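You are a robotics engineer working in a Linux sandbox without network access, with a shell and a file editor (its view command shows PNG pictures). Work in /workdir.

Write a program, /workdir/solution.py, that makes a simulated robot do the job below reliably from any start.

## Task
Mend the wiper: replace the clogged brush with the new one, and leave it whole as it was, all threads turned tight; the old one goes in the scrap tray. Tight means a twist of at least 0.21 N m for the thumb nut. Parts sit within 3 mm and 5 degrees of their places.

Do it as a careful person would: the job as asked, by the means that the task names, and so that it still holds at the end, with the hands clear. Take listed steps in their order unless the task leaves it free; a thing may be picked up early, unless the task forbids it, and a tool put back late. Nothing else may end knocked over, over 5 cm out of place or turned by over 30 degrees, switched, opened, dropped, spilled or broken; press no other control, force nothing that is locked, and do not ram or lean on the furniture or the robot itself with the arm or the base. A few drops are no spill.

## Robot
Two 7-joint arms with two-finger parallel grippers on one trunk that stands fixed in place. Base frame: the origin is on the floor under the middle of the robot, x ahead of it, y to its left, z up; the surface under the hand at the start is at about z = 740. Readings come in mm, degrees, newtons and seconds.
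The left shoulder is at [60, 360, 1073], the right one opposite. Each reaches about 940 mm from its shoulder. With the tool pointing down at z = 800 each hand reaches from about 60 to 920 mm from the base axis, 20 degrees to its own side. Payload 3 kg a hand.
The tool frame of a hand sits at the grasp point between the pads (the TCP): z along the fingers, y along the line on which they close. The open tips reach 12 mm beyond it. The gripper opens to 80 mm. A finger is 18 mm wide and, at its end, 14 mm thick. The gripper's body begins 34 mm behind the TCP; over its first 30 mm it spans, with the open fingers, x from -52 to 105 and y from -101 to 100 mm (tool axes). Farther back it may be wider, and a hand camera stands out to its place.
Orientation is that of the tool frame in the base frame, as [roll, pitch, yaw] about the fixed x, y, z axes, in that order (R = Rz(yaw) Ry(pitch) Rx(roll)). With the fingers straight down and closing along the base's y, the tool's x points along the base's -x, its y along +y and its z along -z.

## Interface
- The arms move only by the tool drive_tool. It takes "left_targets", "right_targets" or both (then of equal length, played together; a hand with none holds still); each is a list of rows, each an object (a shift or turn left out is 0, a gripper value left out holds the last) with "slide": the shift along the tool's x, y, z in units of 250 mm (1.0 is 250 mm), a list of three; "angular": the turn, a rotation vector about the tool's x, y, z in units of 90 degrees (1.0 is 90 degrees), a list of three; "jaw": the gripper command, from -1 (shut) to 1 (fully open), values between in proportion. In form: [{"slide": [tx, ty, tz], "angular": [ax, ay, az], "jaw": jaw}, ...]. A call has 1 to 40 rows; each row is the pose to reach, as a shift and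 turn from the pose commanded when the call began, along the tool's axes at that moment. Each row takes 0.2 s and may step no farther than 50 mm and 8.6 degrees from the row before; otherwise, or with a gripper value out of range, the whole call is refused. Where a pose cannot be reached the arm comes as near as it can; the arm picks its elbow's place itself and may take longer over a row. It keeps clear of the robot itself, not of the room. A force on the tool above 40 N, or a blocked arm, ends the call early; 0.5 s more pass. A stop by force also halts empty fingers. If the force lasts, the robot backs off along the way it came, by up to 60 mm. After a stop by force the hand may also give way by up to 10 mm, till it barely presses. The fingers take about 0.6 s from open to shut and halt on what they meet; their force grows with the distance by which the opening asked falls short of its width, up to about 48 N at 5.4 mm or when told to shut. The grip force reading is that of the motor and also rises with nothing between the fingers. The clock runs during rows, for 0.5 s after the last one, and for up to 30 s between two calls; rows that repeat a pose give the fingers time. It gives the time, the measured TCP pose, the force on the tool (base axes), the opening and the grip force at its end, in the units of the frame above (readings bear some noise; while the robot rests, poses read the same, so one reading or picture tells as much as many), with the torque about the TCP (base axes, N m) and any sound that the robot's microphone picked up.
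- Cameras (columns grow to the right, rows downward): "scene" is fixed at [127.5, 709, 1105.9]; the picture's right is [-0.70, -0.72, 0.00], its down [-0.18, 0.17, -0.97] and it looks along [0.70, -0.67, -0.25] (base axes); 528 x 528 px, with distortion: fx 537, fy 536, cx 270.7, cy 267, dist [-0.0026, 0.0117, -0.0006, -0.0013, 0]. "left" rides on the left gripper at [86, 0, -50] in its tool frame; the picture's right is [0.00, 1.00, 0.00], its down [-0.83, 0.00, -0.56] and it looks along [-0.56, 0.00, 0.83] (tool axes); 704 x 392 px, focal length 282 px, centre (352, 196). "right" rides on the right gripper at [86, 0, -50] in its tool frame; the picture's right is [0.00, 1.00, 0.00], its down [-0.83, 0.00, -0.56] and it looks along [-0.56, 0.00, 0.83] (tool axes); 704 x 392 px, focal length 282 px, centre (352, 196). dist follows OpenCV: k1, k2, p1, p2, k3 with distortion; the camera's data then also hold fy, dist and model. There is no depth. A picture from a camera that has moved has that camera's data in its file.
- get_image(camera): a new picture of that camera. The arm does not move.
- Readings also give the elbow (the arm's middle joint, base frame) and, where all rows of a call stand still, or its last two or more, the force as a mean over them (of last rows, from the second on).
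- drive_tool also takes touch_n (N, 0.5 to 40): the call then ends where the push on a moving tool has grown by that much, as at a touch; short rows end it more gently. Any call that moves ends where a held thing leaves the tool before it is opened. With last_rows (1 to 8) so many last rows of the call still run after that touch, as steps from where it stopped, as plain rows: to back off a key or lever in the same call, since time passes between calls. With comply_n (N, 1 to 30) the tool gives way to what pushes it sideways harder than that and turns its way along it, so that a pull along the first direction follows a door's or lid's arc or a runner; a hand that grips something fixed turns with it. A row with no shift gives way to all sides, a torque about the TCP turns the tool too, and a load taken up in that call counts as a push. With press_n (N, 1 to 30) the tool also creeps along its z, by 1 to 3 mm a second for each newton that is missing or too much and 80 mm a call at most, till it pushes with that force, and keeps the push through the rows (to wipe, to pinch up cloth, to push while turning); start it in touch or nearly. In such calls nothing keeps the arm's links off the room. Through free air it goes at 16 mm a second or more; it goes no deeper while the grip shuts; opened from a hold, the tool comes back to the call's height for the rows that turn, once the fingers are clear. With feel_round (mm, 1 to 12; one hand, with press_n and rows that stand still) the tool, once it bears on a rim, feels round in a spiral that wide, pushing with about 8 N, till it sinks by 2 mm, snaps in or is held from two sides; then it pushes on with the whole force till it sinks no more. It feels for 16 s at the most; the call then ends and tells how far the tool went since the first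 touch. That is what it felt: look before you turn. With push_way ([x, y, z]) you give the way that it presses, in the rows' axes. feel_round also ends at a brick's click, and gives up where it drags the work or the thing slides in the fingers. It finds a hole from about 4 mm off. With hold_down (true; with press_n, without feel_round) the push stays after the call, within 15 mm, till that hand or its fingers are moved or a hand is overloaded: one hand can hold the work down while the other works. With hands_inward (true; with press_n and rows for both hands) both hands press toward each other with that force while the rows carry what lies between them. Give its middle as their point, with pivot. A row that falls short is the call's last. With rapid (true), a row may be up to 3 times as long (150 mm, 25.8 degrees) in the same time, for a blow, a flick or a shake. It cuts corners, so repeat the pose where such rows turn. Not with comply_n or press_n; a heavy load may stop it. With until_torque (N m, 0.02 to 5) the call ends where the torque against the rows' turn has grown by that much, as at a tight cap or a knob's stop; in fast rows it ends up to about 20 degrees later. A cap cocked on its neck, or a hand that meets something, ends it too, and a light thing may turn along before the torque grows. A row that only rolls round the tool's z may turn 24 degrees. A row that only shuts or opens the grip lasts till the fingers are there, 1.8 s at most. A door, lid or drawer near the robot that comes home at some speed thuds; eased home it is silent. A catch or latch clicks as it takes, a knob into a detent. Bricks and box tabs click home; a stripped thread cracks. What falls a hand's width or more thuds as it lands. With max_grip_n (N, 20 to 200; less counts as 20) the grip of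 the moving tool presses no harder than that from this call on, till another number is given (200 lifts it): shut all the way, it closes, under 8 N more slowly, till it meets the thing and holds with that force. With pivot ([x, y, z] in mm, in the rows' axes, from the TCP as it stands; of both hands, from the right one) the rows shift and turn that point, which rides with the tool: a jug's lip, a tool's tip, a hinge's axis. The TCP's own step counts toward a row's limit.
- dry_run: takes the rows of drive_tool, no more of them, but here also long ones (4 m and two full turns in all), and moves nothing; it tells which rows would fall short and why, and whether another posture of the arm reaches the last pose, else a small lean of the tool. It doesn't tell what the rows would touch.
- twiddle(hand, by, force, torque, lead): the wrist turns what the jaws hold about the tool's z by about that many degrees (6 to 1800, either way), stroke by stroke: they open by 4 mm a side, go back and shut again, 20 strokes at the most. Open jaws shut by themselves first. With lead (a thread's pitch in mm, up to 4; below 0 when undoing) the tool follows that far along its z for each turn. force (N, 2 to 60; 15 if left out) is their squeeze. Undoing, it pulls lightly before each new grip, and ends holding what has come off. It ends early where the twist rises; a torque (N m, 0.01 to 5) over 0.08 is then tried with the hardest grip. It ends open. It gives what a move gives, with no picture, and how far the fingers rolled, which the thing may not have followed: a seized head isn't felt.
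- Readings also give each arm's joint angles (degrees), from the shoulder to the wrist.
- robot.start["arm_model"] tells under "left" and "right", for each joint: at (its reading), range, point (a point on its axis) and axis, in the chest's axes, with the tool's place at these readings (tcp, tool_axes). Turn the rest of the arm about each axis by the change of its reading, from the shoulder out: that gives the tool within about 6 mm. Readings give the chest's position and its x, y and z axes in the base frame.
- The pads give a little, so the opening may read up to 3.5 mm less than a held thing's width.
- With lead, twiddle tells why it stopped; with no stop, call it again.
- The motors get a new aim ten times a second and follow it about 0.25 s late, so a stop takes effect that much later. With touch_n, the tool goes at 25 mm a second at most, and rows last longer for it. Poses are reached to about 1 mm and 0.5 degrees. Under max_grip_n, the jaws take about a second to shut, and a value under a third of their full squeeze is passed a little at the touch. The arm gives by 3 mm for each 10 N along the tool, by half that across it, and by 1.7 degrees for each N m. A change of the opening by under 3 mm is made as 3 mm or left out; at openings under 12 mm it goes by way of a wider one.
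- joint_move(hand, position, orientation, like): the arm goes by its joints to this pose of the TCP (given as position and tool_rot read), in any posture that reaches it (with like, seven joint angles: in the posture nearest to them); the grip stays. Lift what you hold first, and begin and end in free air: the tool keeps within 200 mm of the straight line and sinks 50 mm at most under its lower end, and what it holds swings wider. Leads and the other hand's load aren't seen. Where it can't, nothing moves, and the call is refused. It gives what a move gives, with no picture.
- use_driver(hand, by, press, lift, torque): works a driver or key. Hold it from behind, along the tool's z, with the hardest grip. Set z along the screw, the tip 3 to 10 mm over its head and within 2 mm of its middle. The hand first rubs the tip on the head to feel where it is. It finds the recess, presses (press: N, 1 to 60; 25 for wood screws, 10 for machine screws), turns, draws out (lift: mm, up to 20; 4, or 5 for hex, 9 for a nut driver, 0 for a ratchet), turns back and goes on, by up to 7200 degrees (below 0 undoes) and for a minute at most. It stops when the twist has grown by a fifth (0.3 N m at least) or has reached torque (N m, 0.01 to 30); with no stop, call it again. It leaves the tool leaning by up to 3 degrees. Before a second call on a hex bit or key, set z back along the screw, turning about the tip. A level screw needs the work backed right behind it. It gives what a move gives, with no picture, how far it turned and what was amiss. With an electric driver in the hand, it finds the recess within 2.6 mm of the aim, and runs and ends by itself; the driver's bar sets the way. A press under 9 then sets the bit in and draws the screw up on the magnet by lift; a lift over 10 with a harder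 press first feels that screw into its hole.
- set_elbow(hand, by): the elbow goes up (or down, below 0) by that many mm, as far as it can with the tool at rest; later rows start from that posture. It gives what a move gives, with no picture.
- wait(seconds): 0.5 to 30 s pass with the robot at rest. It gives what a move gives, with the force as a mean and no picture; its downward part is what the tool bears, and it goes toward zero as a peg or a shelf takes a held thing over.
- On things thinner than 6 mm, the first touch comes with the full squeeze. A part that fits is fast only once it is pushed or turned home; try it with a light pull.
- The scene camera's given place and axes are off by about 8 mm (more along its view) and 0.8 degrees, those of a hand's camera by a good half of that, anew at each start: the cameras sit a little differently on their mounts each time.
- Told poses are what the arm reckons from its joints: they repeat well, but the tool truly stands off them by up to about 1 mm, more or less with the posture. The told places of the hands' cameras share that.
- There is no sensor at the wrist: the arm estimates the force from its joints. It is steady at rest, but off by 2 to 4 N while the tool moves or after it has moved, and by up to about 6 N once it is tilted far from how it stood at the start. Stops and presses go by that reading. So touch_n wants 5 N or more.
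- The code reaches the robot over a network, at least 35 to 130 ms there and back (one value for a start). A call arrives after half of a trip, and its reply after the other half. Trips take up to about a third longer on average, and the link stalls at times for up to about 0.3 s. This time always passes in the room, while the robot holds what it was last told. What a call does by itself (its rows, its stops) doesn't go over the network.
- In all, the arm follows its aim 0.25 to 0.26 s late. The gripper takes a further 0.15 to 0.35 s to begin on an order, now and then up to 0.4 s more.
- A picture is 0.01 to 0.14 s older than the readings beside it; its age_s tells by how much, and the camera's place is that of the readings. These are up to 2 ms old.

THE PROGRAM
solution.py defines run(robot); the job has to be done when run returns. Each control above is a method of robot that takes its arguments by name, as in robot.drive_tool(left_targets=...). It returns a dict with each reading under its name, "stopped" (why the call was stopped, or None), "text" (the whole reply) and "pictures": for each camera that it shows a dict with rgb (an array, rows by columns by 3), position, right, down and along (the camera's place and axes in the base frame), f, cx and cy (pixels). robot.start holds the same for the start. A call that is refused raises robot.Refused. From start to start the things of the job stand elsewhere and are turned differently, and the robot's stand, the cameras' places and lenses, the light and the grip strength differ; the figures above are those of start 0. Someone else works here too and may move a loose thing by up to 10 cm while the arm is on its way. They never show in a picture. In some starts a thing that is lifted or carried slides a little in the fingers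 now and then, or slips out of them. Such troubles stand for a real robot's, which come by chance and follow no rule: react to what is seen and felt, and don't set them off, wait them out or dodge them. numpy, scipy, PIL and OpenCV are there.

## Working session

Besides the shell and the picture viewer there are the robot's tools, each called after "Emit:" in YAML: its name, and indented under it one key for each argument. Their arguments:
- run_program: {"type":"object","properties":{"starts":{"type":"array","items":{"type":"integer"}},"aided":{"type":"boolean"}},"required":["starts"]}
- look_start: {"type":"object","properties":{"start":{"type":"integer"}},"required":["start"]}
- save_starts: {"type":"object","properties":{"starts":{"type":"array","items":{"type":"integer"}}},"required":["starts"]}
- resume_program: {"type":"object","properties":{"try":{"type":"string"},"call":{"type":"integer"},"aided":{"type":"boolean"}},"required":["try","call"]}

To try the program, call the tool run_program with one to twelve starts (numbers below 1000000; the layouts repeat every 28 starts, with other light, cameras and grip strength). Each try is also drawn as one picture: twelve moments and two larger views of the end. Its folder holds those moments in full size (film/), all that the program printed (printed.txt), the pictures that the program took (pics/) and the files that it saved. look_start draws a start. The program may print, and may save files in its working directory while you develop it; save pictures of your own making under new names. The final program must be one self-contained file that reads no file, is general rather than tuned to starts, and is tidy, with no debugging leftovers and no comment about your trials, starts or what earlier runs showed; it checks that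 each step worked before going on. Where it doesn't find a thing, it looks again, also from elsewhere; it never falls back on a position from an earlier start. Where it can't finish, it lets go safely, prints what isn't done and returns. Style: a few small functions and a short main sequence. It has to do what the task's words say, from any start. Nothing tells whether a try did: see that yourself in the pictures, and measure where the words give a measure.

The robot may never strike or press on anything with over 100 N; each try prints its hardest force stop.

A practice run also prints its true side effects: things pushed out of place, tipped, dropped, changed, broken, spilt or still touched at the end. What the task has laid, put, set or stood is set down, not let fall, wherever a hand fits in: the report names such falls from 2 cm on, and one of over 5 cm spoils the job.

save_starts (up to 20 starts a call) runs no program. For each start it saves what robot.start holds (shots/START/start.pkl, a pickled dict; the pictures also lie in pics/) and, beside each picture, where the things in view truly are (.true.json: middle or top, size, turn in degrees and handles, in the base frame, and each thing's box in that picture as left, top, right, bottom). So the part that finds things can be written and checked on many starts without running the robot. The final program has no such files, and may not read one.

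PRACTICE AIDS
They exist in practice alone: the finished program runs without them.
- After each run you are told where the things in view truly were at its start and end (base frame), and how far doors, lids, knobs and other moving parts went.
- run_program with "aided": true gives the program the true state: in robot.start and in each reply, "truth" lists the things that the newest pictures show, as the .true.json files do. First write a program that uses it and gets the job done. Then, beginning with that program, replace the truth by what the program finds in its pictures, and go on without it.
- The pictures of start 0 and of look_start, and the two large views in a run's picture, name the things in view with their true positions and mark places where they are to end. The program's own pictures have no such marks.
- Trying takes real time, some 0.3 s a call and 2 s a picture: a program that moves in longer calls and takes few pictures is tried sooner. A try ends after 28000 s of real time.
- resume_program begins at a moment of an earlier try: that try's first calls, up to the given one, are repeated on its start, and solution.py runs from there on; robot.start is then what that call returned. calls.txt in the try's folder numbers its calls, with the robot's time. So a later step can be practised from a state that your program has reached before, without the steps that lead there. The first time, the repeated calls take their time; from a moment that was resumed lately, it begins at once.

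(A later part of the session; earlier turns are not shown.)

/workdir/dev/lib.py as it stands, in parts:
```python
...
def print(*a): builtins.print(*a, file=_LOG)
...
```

```bash
cd /workdir; ls; ls dev; ls runs; cat dev/lib.py; cat dev/aided.py
```

```text
dev
pics
runs
shots
solution.py
start0
aided.py
lg.sh
lib.py
mont.py
pk.py
slides.py
003_start0
004_start0
005_start0
006_start0
006_start1
007_start0
007_start2
007_start20
007_start23
007_start6
007_start8
008_start0
009_start0
009_start1
009_start12
009_start19
009_start2
009_start20
009_start23
009_start3
009_start6
009_start8
010_start1
011_start1
import numpy as np, cv2, pickle
np.set_printoptions(suppress=True)
_LOG = open("log.txt", "w", buffering=1)
import builtins
def print(*a): builtins.print(*a, file=_LOG)
from scipy.spatial.transform import Rotation as Rot

DOWN = np.diag([-1.0, 1.0, -1.0])
def rz(a): return Rot.from_euler('z', a, degrees=True).as_matrix()
def ry(a): return Rot.from_euler('y', a, degrees=True).as_matrix()
def rx(a): return Rot.from_euler('x', a, degrees=True).as_matrix()

class Arm:
    def __init__(s, robot, side):
        s.robot, s.side = robot, side
        s.take(robot.start); s.sync()
    def take(s, r):
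        s.r = r
        s.pos = np.array(r[s.side + '_position'], float)
        s.rot = Rot.from_euler('xyz', r[s.side + '_tool_rot'], degrees=True).as_matrix()
        s.force = np.array(r[s.side + '_force'], float)
        s.torque = np.array(r[s.side + '_wrist_torque'], float)
        s.width = r[s.side + '_grip_width']
        return r
    def sync(s):
        s.cp, s.cr = s.pos.copy(), s.rot.copy()
    def rows(s, pos, rot, step=45, ang=8, jaw=None, hold=0):
        d = s.cr.T @ (np.array(pos, float) - s.cp)
        w = Rot.from_matrix(s.cr.T @ rot).as_rotvec(degrees=True)
        n = int(max(1, np.ceil(np.linalg.norm(d) / step), np.ceil(np.linalg.norm(w) / ang)))
        out = []
        for k in list(range(1, n + 1)) + [n] * hold:
            row = dict(slide=list(d * k / n / 250), angular=list(w * k / n / 90))
            if jaw is not None: row['jaw'] = jaw / 40 - 1
            out.append(row)
        return out
    def go(s, pos=None, rot=None, step=45, ang=8, jaw=None, hold=0, **kw):
        pos = s.cp if pos is None else np.array(pos, float)
        rot = s.cr if rot is None else rot
        r = s.take(s.robot.drive_tool(**{s.side + '_targets': s.rows(pos, rot, step, ang, jaw, hold)}, **kw))
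        if r['stopped'] or kw.get('press_n') or kw.get('comply_n') or np.linalg.norm(s.pos-pos)>6: s.sync()
        else: s.cp, s.cr = pos.copy(), rot.copy()
        s.extra(r)
        print('go', np.round(pos, 1), '->', s.pos, r[s.side + '_tool_rot'], 'F', s.force, 'T', s.torque, 'w', s.width, r[s.side+'_gripper_force'], 't', r['time_s'])
        return r
    def look(s, name=None):
        r = s.robot.get_image(camera=s.side)
        p = r['pictures'][s.side]
        if name:
            pickle.dump(dict(pic=p, pos=s.pos, rot=s.rot, truth=r.get('truth'), width=s.width), open(name + '.pkl', 'wb'))
        return p
    def aim(s, target, dist, rot):
        along = rot @ np.array([-0.563, 0, 0.8265])
        cam = np.array(target, float) - along * dist
        return s.go(cam - rot @ np.array([86, 0, -50.]), rot)
    def extra(s, r):
        for l in r['text'].split('\n'):
            if not l.startswith(('left_', 'right_', 'chest', 'time_s', 'left joints', 'right joints', 'stops so far')): print('   >>', l)
    def call(s, name, **kw):
        r = s.take(getattr(s.robot, name)(**kw)); s.sync(); s.extra(r)
        print(name, {k: v for k, v in kw.items() if 'targets' not in k}, '->', s.pos, r[s.side + '_tool_rot'], 'F', s.force, 'T', s.torque, 'w', s.width, r[s.side+'_gripper_force'], 't', r['time_s'])
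        return r
    def truth(s, *names):
        r = s.robot.get_image(camera=s.side)
        T = r['truth']
        T = T['things'] if isinstance(T, dict) else T
        for t in T:
            if any(n in t['name'] for n in names): print('   TRUE', {k: v for k, v in t.items() if k not in ('box',)})
        return T
    def thing(s, name, near=None):
        r = s.robot.get_image(camera=s.side)
        T = r['truth']
        T = T['things'] if isinstance(T, dict) else T
        c = [t for t in T if t['name'] == name]
        if near is not None: c.sort(key=lambda t: np.linalg.norm(np.array(t['centre'][:2]) - near[:2]))
        return c[0] if c else None
    def snap(s, name):
        r = s.robot.get_image(camera=s.side)
        T = r.get('truth') or []
        T = T['things'] if isinstance(T, dict) else T
        pickle.dump(dict(pic=r['pictures'][s.side], pos=s.pos, rot=s.rot, truth=T, width=s.width, side=s.side), open(name + '.pkl', 'wb'))
        return T
def show(T, *names):
    for t in T:
        if any(n in t['name'] for n in names): print('   TRUE', t['name'], t.get('centre'), t['yaw'], t.get('tilt'))
import time
def stretch(side, pos, rot):
    sh = np.array([60, 360 if side == 'left' else -360, 1073.])
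    v = np.array(pos) - 207 * rot[:, 2] - sh
    al = v @ rot[:, 2]
    return np.hypot(np.linalg.norm(v - al * rot[:, 2]) - 88, al)

def stroke_rows(total, dz=0, lo=36):
    n = int(np.ceil(abs(total) / 23.5))
    rows = [dict(jaw=-1)]
    rows += [dict(angular=[0, 0, -total * k / n / 90]) for k in range(1, n + 1)]
    rows += [dict(angular=[0, 0, -total / 90], jaw=lo / 40 - 1)]
    rows += [dict(angular=[0, 0, -total * k / n / 90]) for k in range(n - 1, -1, -1)]
    return rows

class Stop(Exception): pass
class Job:
    def __init__(s, robot):
        s.robot = robot
        s.A = {k: Arm(robot, k) for k in ('left', 'right')}
        s.T = {}; s.n = 0
        T = robot.start['truth']; s.upd(T['things'] if isinstance(T, dict) else T)
        s.cur = None
    def upd(s, T):
        for n in set(t['name'] for t in T): s.T[n] = [t for t in T if t['name'] == n]
    def snap(s, a, tag, *names):
        s.n += 1
        T = a.snap('p%03d_%s' % (s.n, tag)); s.upd(T); print('## snap', s.n, tag, a.pos); show(T, *names)
        if any(w in tag for w in ('held', 'hover', 'pick')) and a.width < 2:
            a.go([a.pos[0] - 20, a.pos[1], 950], jaw=80); T = a.snap('lost'); show(T, '')
            raise Stop('lost at ' + tag)
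    def get(s, name, near=None):
        c = s.T[name]
        if near is not None: c = sorted(c, key=lambda t: np.linalg.norm(np.array(t['centre'][:2]) - near[:2]))
        return np.array(c[0]['centre']), c[0]['yaw'] + 90
    def use(s, side):
        if s.cur != side:
            o = s.A['right' if side == 'left' else 'left']
            sg = 1 if o.side == 'left' else -1
            o.go([o.cp[0], o.cp[1], max(o.cp[2], 960)])
            s.fly(o, [520, sg * 440, 1000], 0)
        s.cur = side
        return s.A[side]
    def fly(s, a, pos, yaw, lean=np.eye(3), **kw):
        y0 = getattr(a, 'yaw', 0)
        if abs(yaw - y0) > 120:
            a.go((a.cp + pos) / 2, rz((yaw + y0) / 2) @ DOWN)
        a.yaw = yaw
        return a.go(pos, lean @ rz(yaw) @ DOWN, **kw)
    def over(s, a, pos, yaw, lean=np.eye(3), zt=915, **kw):
        if a.cp[2] < zt - 1: a.go([a.cp[0], a.cp[1], zt])
        s.fly(a, [pos[0], pos[1], max(zt, pos[2])], yaw, lean, **kw)
        if pos[2] < zt: a.go(pos)
    def stud(s, k):
        c, yaw = s.get('wiper block')
        return np.array([c[0], c[1], 0]) + rz(yaw) @ [0, 36 * k, 0]
    def side_for(s, p):
        return 'left' if stretch('left', p, DOWN) < 706 else 'right'
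    def sector(s, k): return (-25, 85) if k > 0 else (-85, 25)
    def put(s, a, p, z, tag, jaw, *names):
        s.over(a, [p[0], p[1], z + 15], a.yaw if tag == 'guard' else 0, lean=getattr(a, 'lean', np.eye(3)))
        s.snap(a, tag + '_held2', *names)
        a.go([p[0], p[1], z - 5], step=10, touch_n=5)
        a.go(jaw=jaw, hold=1)
        a.go(a.cp + [0, 0, 45]); s.snap(a, tag + '_put', *names)

def up(z): return np.array([0, 0, z])

def run(robot):
    try: work(robot)
    except Stop as e: builtins.print('STOP', e)
def work(robot):
    J = Job(robot)
    y0 = J.stud(0)[1]
    tray, _ = J.get('parts tray')
    spots = {('nut', -1): tray + [-40, -100, 0], ('sleeve', -1): tray + [20, -100, 0], ('nut', 1): tray + [-40, -45, 0], ('sleeve', 1): tray + [20, -45, 0]}
    gspot = tray + [-25, 55, 0]
    sides = {k: J.side_for(J.stud(k) + up(862)) for k in (1, -1)}
    seen = set()
    def calib(a):
        if a.side in seen: return
        seen.add(a.side); c = J.stud(0); sg = 1 if a.side == 'left' else -1
        for yaw, d, z, t in [(0, -70, 960, 0), (60, 0, 900, 0), (-60, 0, 900, 0), (0, -60, 910, -30), (0, -20, 895, 0)]:
            p = c + rz(yaw) @ [d, 0, z]; R = ry(t) @ rz(yaw) @ DOWN
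            while stretch(a.side, p, R) > 700: p = p + [-5, sg * 4, 0]
            J.fly(a, p, yaw, ry(t), jaw=80); J.snap(a, 'cal', 'block')
    # nuts off
    for k in (1, -1):
        a = J.use(sides[k]); calib(a)
        lo, hi = J.sector(k)
        J.over(a, J.stud(k) + up(890), lo, jaw=36); J.snap(a, 'nut_over', 'block')
        z = 862
        for i in range(6):
            a.go(J.stud(k) + up(z), rz(lo) @ DOWN, step=15)
            a.call('drive_tool', **{a.side + '_targets': stroke_rows(hi - lo) * 3})
            z += 1.25 * 330 / 360
        for i in range(8):
            a.go(J.stud(k) + up(869), rz(lo) @ DOWN)
            a.go(jaw=0, hold=1)
            a.go(J.stud(k) + up(870), rz(hi) @ DOWN); a.yaw = hi
            r = a.go(a.cp + up(18), step=10, touch_n=6); J.snap(a, 'nut_grip', 'nut', 'block')
            if not r['stopped']: break
            a.go(jaw=36)
        else: raise Stop('nut not free')
        a.go(a.cp + up(20)); J.snap(a, 'nut_held', 'nut')
        J.put(a, spots['nut', k], 759, 'nut', 40, 'nut')
    # guard off
    a = J.use('left')
    g, yaw = J.get('finger guard')
    GL = rx(-12)
    J.over(a, g + [-28, 0, 50], 90, GL, jaw=30); J.snap(a, 'guard_over', 'guard')
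    g, yaw = J.get('finger guard')
    a.go(g + [-28.5, 0, 8], step=15); a.go(jaw=0, hold=1); J.snap(a, 'guard_grip', 'guard')
    a.go(a.cp + up(28), step=10, touch_n=10)
    a.go(a.cp + up(25)); J.snap(a, 'guard_held', 'guard', 'sleeve')
    a.lean = GL
    J.put(a, gspot, 765, 'guard', 30, 'guard'); a.lean = np.eye(3)
    # sleeves off
    for k in (1, -1):
        a = J.use(sides[k])
        J.over(a, J.stud(k) + up(890), 0, jaw=40); J.snap(a, 'sleeve_over', 'sleeve', 'block')
        a.go(J.stud(k) + up(837), step=20); a.go(jaw=0, hold=1); J.snap(a, 'sleeve_grip', 'sleeve')
        a.go(a.cp + up(48), step=10, touch_n=10)
        a.go(a.cp + up(15)); J.snap(a, 'sleeve_held', 'sleeve')
        J.put(a, spots['sleeve', k], 759, 'sleeve', 40, 'sleeve')
    # old brush
    BL = ry(-20)
    a = J.use('right'); calib(a)
    J.over(a, J.stud(0) + [-30, 0, 915], 180, BL, jaw=70); J.snap(a, 'old_over', 'clogged')
    b, yaw = J.get('clogged brush')
    a.go(b + [-14, 0, 4], step=20, touch_n=8); a.go(jaw=0, hold=1); J.snap(a, 'old_grip', 'clogged')
    a.go(a.cp + up(60), step=10, touch_n=10)
    a.go(a.cp + up(15)); J.snap(a, 'old_held', 'clogged', 'bar')
    c, _ = J.get('scrap tray')
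    J.over(a, c + [-14, 0, 50], 180, BL); J.snap(a, 'old_held2', 'clogged', 'scrap tray')
    c, _ = J.get('scrap tray')
    a.go(c + [-14, 0, -5], step=15, touch_n=5); a.go(jaw=66, hold=1)
    a.go(a.cp + up(60)); J.snap(a, 'old_put', 'clogged')
    # new brush
    a = J.use('left')
    b, yaw = J.get('brush')
    J.over(a, b + rz(yaw) @ [-14, 0, 70], yaw - 180, rz(yaw) @ BL @ rz(-yaw), jaw=70); J.snap(a, 'new_over', 'brush')
    b, yaw = J.get('brush')
    J.fly(a, b + rz(yaw) @ [-14, 0, 35], yaw - 180, rz(yaw) @ BL @ rz(-yaw))
    a.go(b + rz(yaw) @ [-14, 0, 9.5], step=10, touch_n=6); a.go(jaw=0, hold=1); J.snap(a, 'new_grip', 'brush')
    J.over(a, J.stud(0) + [-55, 0, 895], -180, BL); J.snap(a, 'new_held', 'brush', 'block')
    def insert(a, name, target, zhover, zend, tag, off=np.zeros(3)):
        c, yaw = J.get(name, a.pos)
        d = target - c; d[2] = 0
        a.go(a.cp + d); a.go(a.cp + up(zhover - c[2])); J.snap(a, tag + '_hover', name)
        c, yaw = J.get(name, a.pos)
        d = target - c; d[2] = zend - c[2] - 3
        a.go(a.cp + d * [1, 1, 0])
        a.go(a.cp + d * [0, 0, 1], step=10, touch_n=8); J.snap(a, tag + '_in', name, 'block')
        c, yaw = J.get(name, a.pos)
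        if c[2] > zend + 2.5: raise Stop('not in: ' + tag)
    insert(a, 'brush', J.stud(0) + [-15.5, 0, 0], 876, 816, 'new')
    a.go(jaw=66, hold=1); a.go(a.cp + up(80)); J.snap(a, 'new_done', 'brush')
    def fetch(a, name, spot, z, tag, jaw):
        J.over(a, [spot[0] - 10, spot[1], 820], 0, jaw=jaw); J.snap(a, tag + '_look', name)
        c, _ = J.get(name, spot)
        a.go([c[0], c[1], 790]); a.go([c[0], c[1], z], step=15); a.go(jaw=0, hold=1); J.snap(a, tag + '_pick', name)
    for k in (1, -1):
        a = J.use(sides[k])
        fetch(a, 'spacer sleeve', spots['sleeve', k], 759, 'sleeve', 44)
        J.over(a, J.stud(k) + [0, 0, 895], 0); J.snap(a, 'sleeve_held3', 'sleeve')
        insert(a, 'spacer sleeve', J.stud(k), 880, 832, 'sleeve')
        a.go(jaw=40, hold=1); a.go(a.cp + up(55)); J.snap(a, 'sleeve_done', 'sleeve')
    a = J.use('left')
    J.over(a, gspot + up(80), 90, GL, jaw=30); J.snap(a, 'guard_look', 'guard')
    g, yaw = J.get('finger guard')
    J.fly(a, g + rz(yaw) @ [-28.5, 0, 35], 90 + yaw, rz(yaw) @ GL @ rz(-yaw))
    a.go(g + rz(yaw) @ [-28.5, 0, 8], step=15); a.go(jaw=0, hold=1); J.snap(a, 'guard_pick', 'guard')
    J.over(a, J.stud(0) + [-75, 0, 905], 90, GL); J.snap(a, 'guard_held3', 'guard')
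    insert(a, 'finger guard', J.stud(0) + [-3, 0, 0], 883, 855, 'guard')
    a.go(jaw=30, hold=1); a.go(a.cp + up(45)); J.snap(a, 'guard_done', 'guard')
    for k in (1, -1):
        a = J.use(sides[k])
        lo, hi = J.sector(k)
        fetch(a, 'thumb nut', spots['nut', k], 759, 'nut', 44)
        J.over(a, J.stud(k) + [0, 0, 895], hi); J.snap(a, 'nut_held3', 'nut')
        insert(a, 'thumb nut', J.stud(k), 878, 862, 'nut')
        z = a.pos[2]
        for i in range(5):
            a.go(J.stud(k) + up(z), rz(hi) @ DOWN, step=15)
            a.call('drive_tool', **{a.side + '_targets': stroke_rows(lo - hi) * 3})
            z -= 1.25 * 330 / 360
            J.snap(a, 'nut_turn', 'nut')
        for i in range(8):
            a.go(J.stud(k) + up(862.5), rz(hi) @ DOWN)
            a.go(jaw=0, hold=1)
            r = a.go(rot=rz(lo) @ DOWN, ang=4, until_torque=0.3)
            a.call('wait', seconds=0.5)
            if r['stopped']: break
            a.go(jaw=36)
            a.go(rot=rz(hi) @ DOWN)
        J.snap(a, 'nut_tight', 'nut', 'block')
        a.go(jaw=36, hold=1); a.go(a.cp + up(45)); J.snap(a, 'nut_done', 'nut', 'block')
    a.go(a.cp + [-60, 0, 60])
```

```bash
cd /workdir; cat dev/pk.py; cat dev/lg.sh; ls runs/009_start1; ls runs/006_start0; ls shots/0 shots/0/pics
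```

```text
import sys,cv2,numpy as np,pickle
# usage: pk.py out scale cols crop(x0,y0,x1,y1 or -) files...
out,sc,cols,crop=sys.argv[1],float(sys.argv[2]),int(sys.argv[3]),sys.argv[4]
ims=[]
for f in sys.argv[5:]:
    im=(pickle.load(open(f,'rb'))['pic']['rgb'][:,:,::-1] if f.endswith('pkl') else cv2.imread(f))
    if im.shape[:2]==(392,704): im=im[::-1,::-1]
    if crop!='-':
        a,b,c,d=map(int,crop.split(','));im=im[b:d,a:c]
    im=cv2.resize(np.ascontiguousarray(im),None,fx=sc,fy=sc,interpolation=cv2.INTER_CUBIC)
    cv2.putText(im,'/'.join(f.replace('/pics','').split('/')[-2:]),(5,14),0,0.45,(0,0,255),1); ims.append(im)
H=max(i.shape[0] for i in ims);W=max(i.shape[1] for i in ims)
ims=[cv2.copyMakeBorder(i,0,H-i.shape[0],0,W-i.shape[1],0) for i in ims]
while len(ims)%cols: ims.append(np.zeros_like(ims[0]))
cv2.imwrite(out,np.vstack([np.hstack(ims[i:i+cols]) for i in range(0,len(ims),cols)]))
#!/bin/bash
# lg.sh run from to
sed -n "/$2/,/$3/p" runs/$1/log.txt | sed -E 's/the commanded pose.*//; s/the force on the tool changed by as much as was asked/TOUCH/; s/\.0\b//g; s/ +/ /g; s/\[ /[/g' | cut -c1-150 | head -${4:-60}
calls.txt
film
film.png
log.txt
p001_cal.pkl
p002_cal.pkl
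p003_cal.pkl
p004_cal.pkl
p005_cal.pkl
p006_nut_over.pkl
p007_nut_grip.pkl
p008_nut_grip.pkl
p009_nut_held.pkl
p010_nut_held2.pkl
p011_nut_put.pkl
p012_nut_over.pkl
p013_nut_grip.pkl
p014_nut_grip.pkl
p015_nut_held.pkl
p016_nut_held2.pkl
p017_nut_put.pkl
p018_guard_over.pkl
p019_guard_grip.pkl
p020_guard_held.pkl
p021_guard_held2.pkl
p022_guard_put.pkl
p023_sleeve_over.pkl
p024_sleeve_grip.pkl
p025_sleeve_held.pkl
p026_sleeve_held2.pkl
p027_sleeve_put.pkl
p028_sleeve_over.pkl
p029_sleeve_grip.pkl
p030_sleeve_held.pkl
p031_sleeve_held2.pkl
p032_sleeve_put.pkl
p033_cal.pkl
p034_cal.pkl
p035_cal.pkl
p036_cal.pkl
p037_cal.pkl
p038_old_over.pkl
p039_old_grip.pkl
p040_old_held.pkl
p041_old_held2.pkl
p042_old_put.pkl
p043_new_over.pkl
p044_new_grip.pkl
p045_new_held.pkl
p046_new_hover.pkl
p047_new_in.pkl
p048_new_done.pkl
p049_sleeve_look.pkl
p050_sleeve_pick.pkl
p051_sleeve_held3.pkl
p052_sleeve_hover.pkl
p053_sleeve_in.pkl
p054_sleeve_done.pkl
p055_sleeve_look.pkl
p056_sleeve_pick.pkl
p057_sleeve_held3.pkl
p058_sleeve_hover.pkl
p059_sleeve_in.pkl
p060_sleeve_done.pkl
p061_guard_look.pkl
p062_guard_pick.pkl
p063_guard_held3.pkl
p064_guard_hover.pkl
p065_guard_in.pkl
p066_guard_done.pkl
p067_nut_look.pkl
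p068_nut_pick.pkl
p069_nut_held3.pkl
p070_nut_hover.pkl
p071_nut_in.pkl
p072_nut_turn.pkl
p073_nut_turn.pkl
p074_nut_turn.pkl
p075_nut_turn.pkl
p076_nut_turn.pkl
p077_nut_tight.pkl
p078_nut_done.pkl
p079_nut_look.pkl
p080_nut_pick.pkl
p081_nut_held3.pkl
p082_nut_hover.pkl
p083_nut_in.pkl
p084_nut_turn.pkl
p085_nut_turn.pkl
p086_nut_turn.pkl
p087_nut_turn.pkl
p088_nut_turn.pkl
p089_nut_tight.pkl
p090_nut_done.pkl
pics
printed.txt
solution.py
b0.pkl
b1.pkl
b2.pkl
b3.pkl
b4.pkl
b5.pkl
b6.pkl
c0.pkl
c1.pkl
c2.pkl
c3.pkl
c4.pkl
calls.txt
film
film.png
pics
printed.txt
solution.py
shots/0:
pics
start.pkl

shots/0/pics:
000_left.json
000_left.png
000_left.true.json
000_right.json
000_right.png
000_right.true.json
000_scene.json
000_scene.png
000_scene.true.json
```

```bash
cd /workdir; python dev/pk.py /tmp/a.png 1.0 2 - runs/009_start1/p00[1-6]*.pkl; python dev/pk.py /tmp/b.png 1.0 2 - runs/009_start1/p0{09,10,18,20,25,28}*.pkl
```

```text
(no output)
```

View /tmp/a.png

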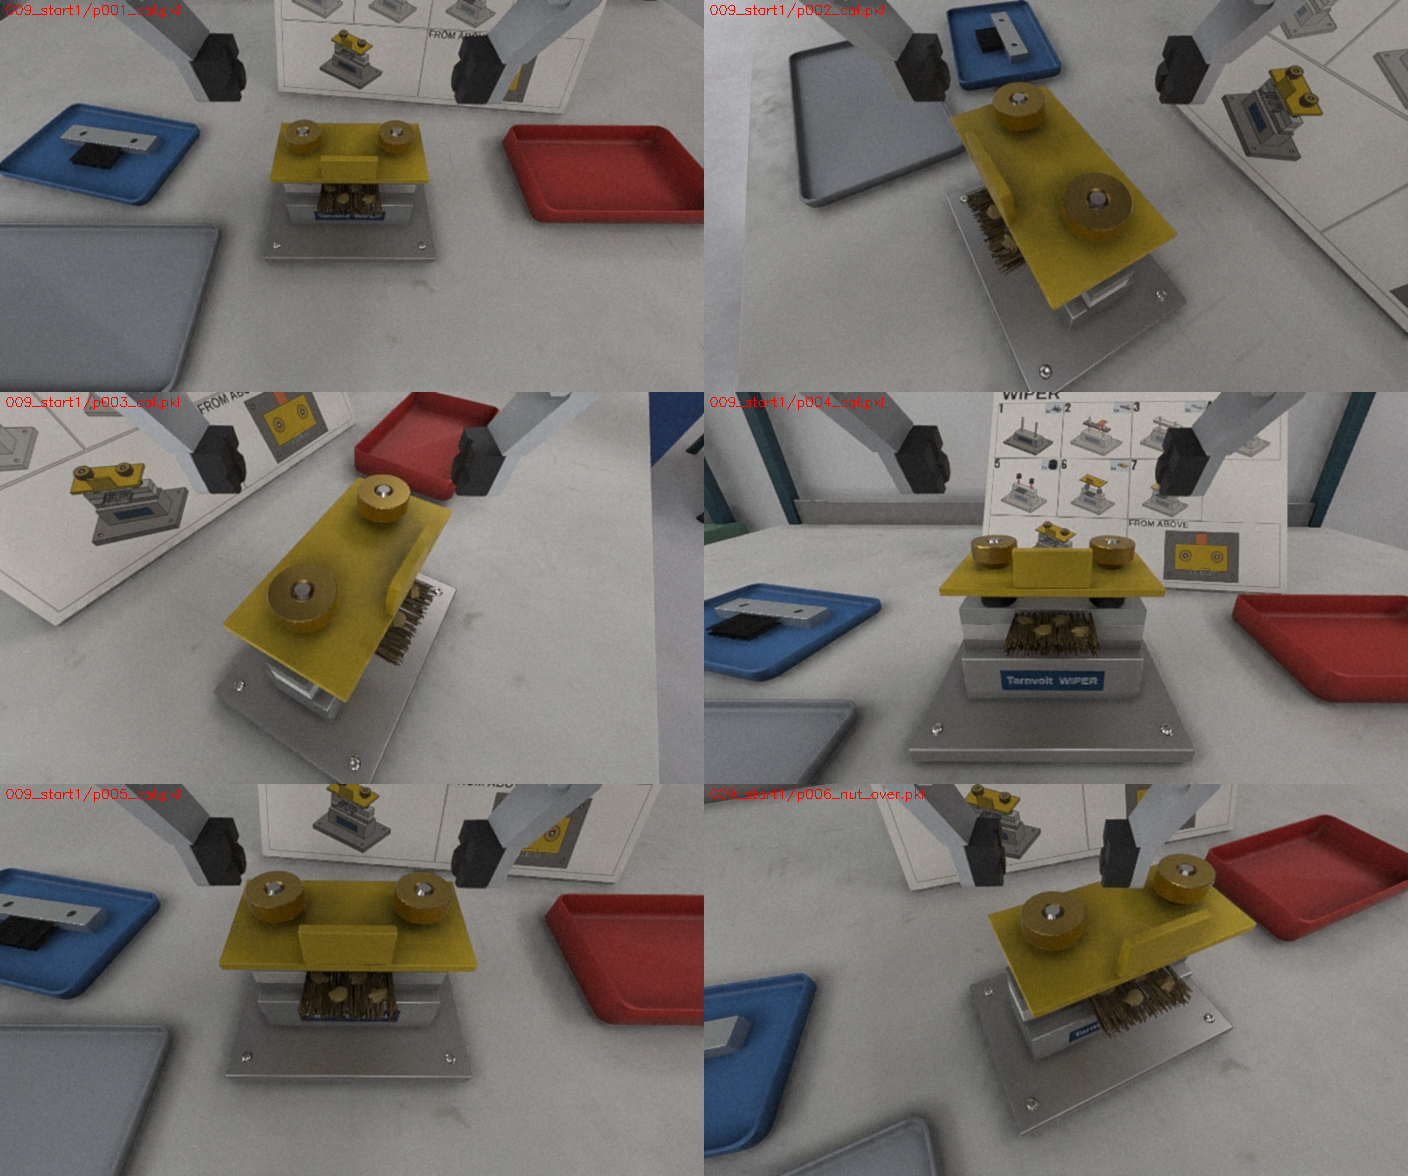

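View /tmp/b.png

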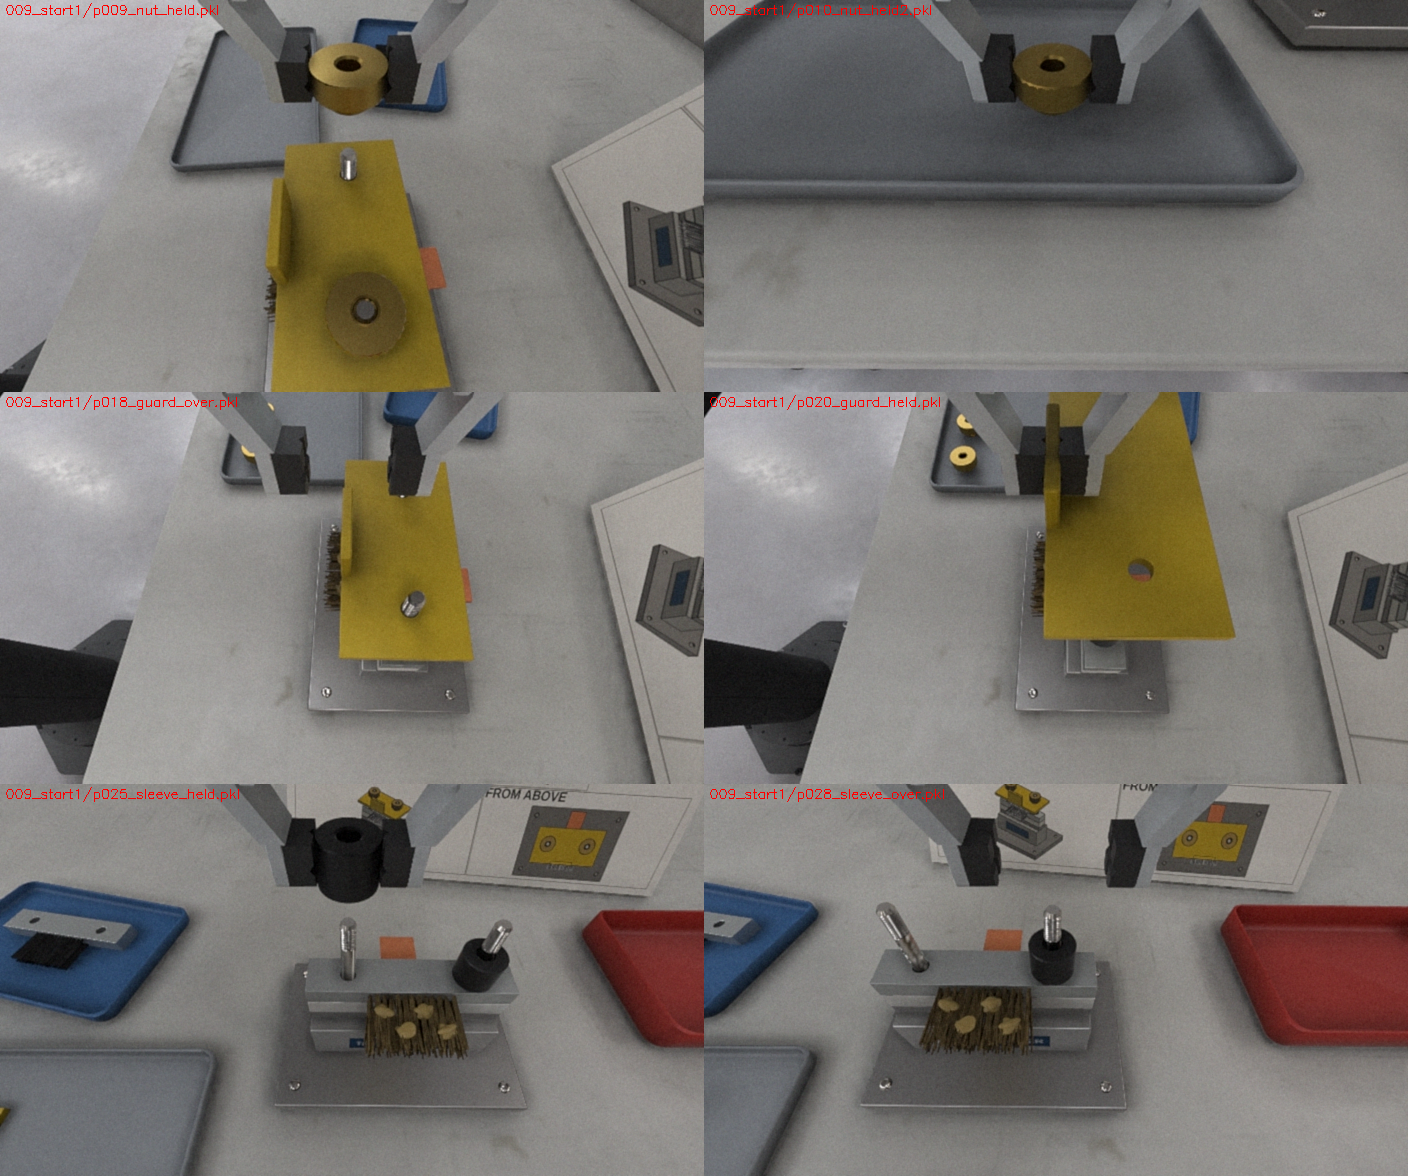

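```bash
cd /workdir; python dev/pk.py /tmp/a.png 1.0 2 - runs/009_start1/p0{38,40,43,44,45,46}*.pkl; python dev/pk.py /tmp/b.png 1.0 2 - runs/009_start1/p0{49,52,61,63,64,67}*.pkl; python - <<'E'
import pickle
d=pickle.load(open('/workdir/runs/009_start1/p045_new_held.pkl','rb'))
print({k:v for k,v in d['pic'].items() if k!='rgb'}); print(d['pos'],d['rot'],d['width'])
for t in d['truth']: print(t)
E
```

```text
{'position': array([751.2,  48.2, 970.6]), 'right': array([-0.006 , -1.    , -0.0054]), 'down': array([-0.9693,  0.0045,  0.2457]), 'along': array([-0.2456,  0.0067, -0.9694]), 'f': 282.5, 'cx': 352.0, 'cy': 196.0, 'age_s': 0.041}
[687.8  48.9 893.6] [[ 0.93965684 -0.00693568  0.34204812]
 [-0.00820026 -0.99996384  0.00225115]
 [ 0.34202014 -0.0049202  -0.93967974]] 49.2
{'name': 'orange flap bar', 'centre': [766.0, 50.0, 794.0], 'size': [120.0, 67.0, 8.0], 'yaw': -90.0, 'tilt': 0, 'foot_top_z': [790.0, 798.0]}
{'name': 'spacer bar', 'centre': [744.0, 50.0, 804.0], 'size': [120.0, 24.0, 12.0], 'yaw': -90.0, 'tilt': 0, 'foot_top_z': [798.0, 810.0]}
{'name': 'brush', 'centre': [703.0, 49.0, 885.0], 'size': [120.0, 55.0, 12.0], 'yaw': -91.0, 'tilt': 0, 'foot_top_z': [879.0, 891.0]}
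{'name': 'spacer sleeve', 'centre': [671.0, 274.0, 754.0], 'size': [24.0, 24.0, 20.0], 'yaw': -88.0, 'tilt': 0, 'foot_top_z': [744.0, 764.0]}
{'name': 'spacer sleeve', 'centre': [671.0, 221.0, 754.0], 'size': [24.0, 24.0, 20.0], 'yaw': -90.0, 'tilt': 0, 'foot_top_z': [744.0, 764.0]}
{'name': 'finger guard', 'centre': [653.0, 376.0, 757.0], 'size': [120.0, 62.0, 26.0], 'yaw': -90.0, 'tilt': 0, 'foot_top_z': [744.0, 770.0]}
{'name': 'thumb nut', 'centre': [612.0, 273.0, 752.0], 'size': [28.0, 28.0, 16.0], 'yaw': -128.0, 'tilt': 0, 'foot_top_z': [744.0, 760.0]}
{'name': 'thumb nut', 'centre': [612.0, 218.0, 752.0], 'size': [28.0, 28.0, 16.0], 'yaw': -68.0, 'tilt': 0, 'foot_top_z': [744.0, 760.0]}
{'name': 'clogged brush', 'centre': [796.0, -250.0, 750.0], 'size': [120.0, 55.0, 12.0], 'yaw': -91.0, 'tilt': 0, 'foot_top_z': [744.0, 756.0]}
{'name': 'scrap', 'top': [795.0, -250.0, 744.0], 'size': [194.0, 124.0], 'yaw': -90.0}
{'name': 'wiper block', 'centre': [744.0, 50.0, 802.0], 'size': [170.0, 120.0, 124.0], 'yaw': -90.0, 'tilt': 0, 'foot_top_z': [740.0, 864.0]}
{'name': 'parts tray', 'centre': [650.0, 318.0, 746.0], 'size': [270.0, 150.0, 12.0], 'yaw': -90.0, 'tilt': 0, 'foot_top_z': [740.0, 752.0]}
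{'name': 'scrap tray', 'centre': [795.0, -250.0, 755.0], 'size': [200.0, 130.0, 30.0], 'yaw': -90.0, 'tilt': 0, 'foot_top_z': [740.0, 770.0]}
{'name': 'leaflet', 'centre': [1029.0, -59.0, 873.0], 'size': [420.0, 193.0, 265.0], 'yaw': -97.0, 'tilt': 0, 'foot_top_z': [740.0, 1005.0]}
{'name': 'spares tray', 'centre': [833.0, 363.0, 747.0], 'size': [200.0, 130.0, 14.0], 'yaw': -103.0, 'tilt': 0, 'foot_top_z': [740.0, 754.0]}
```

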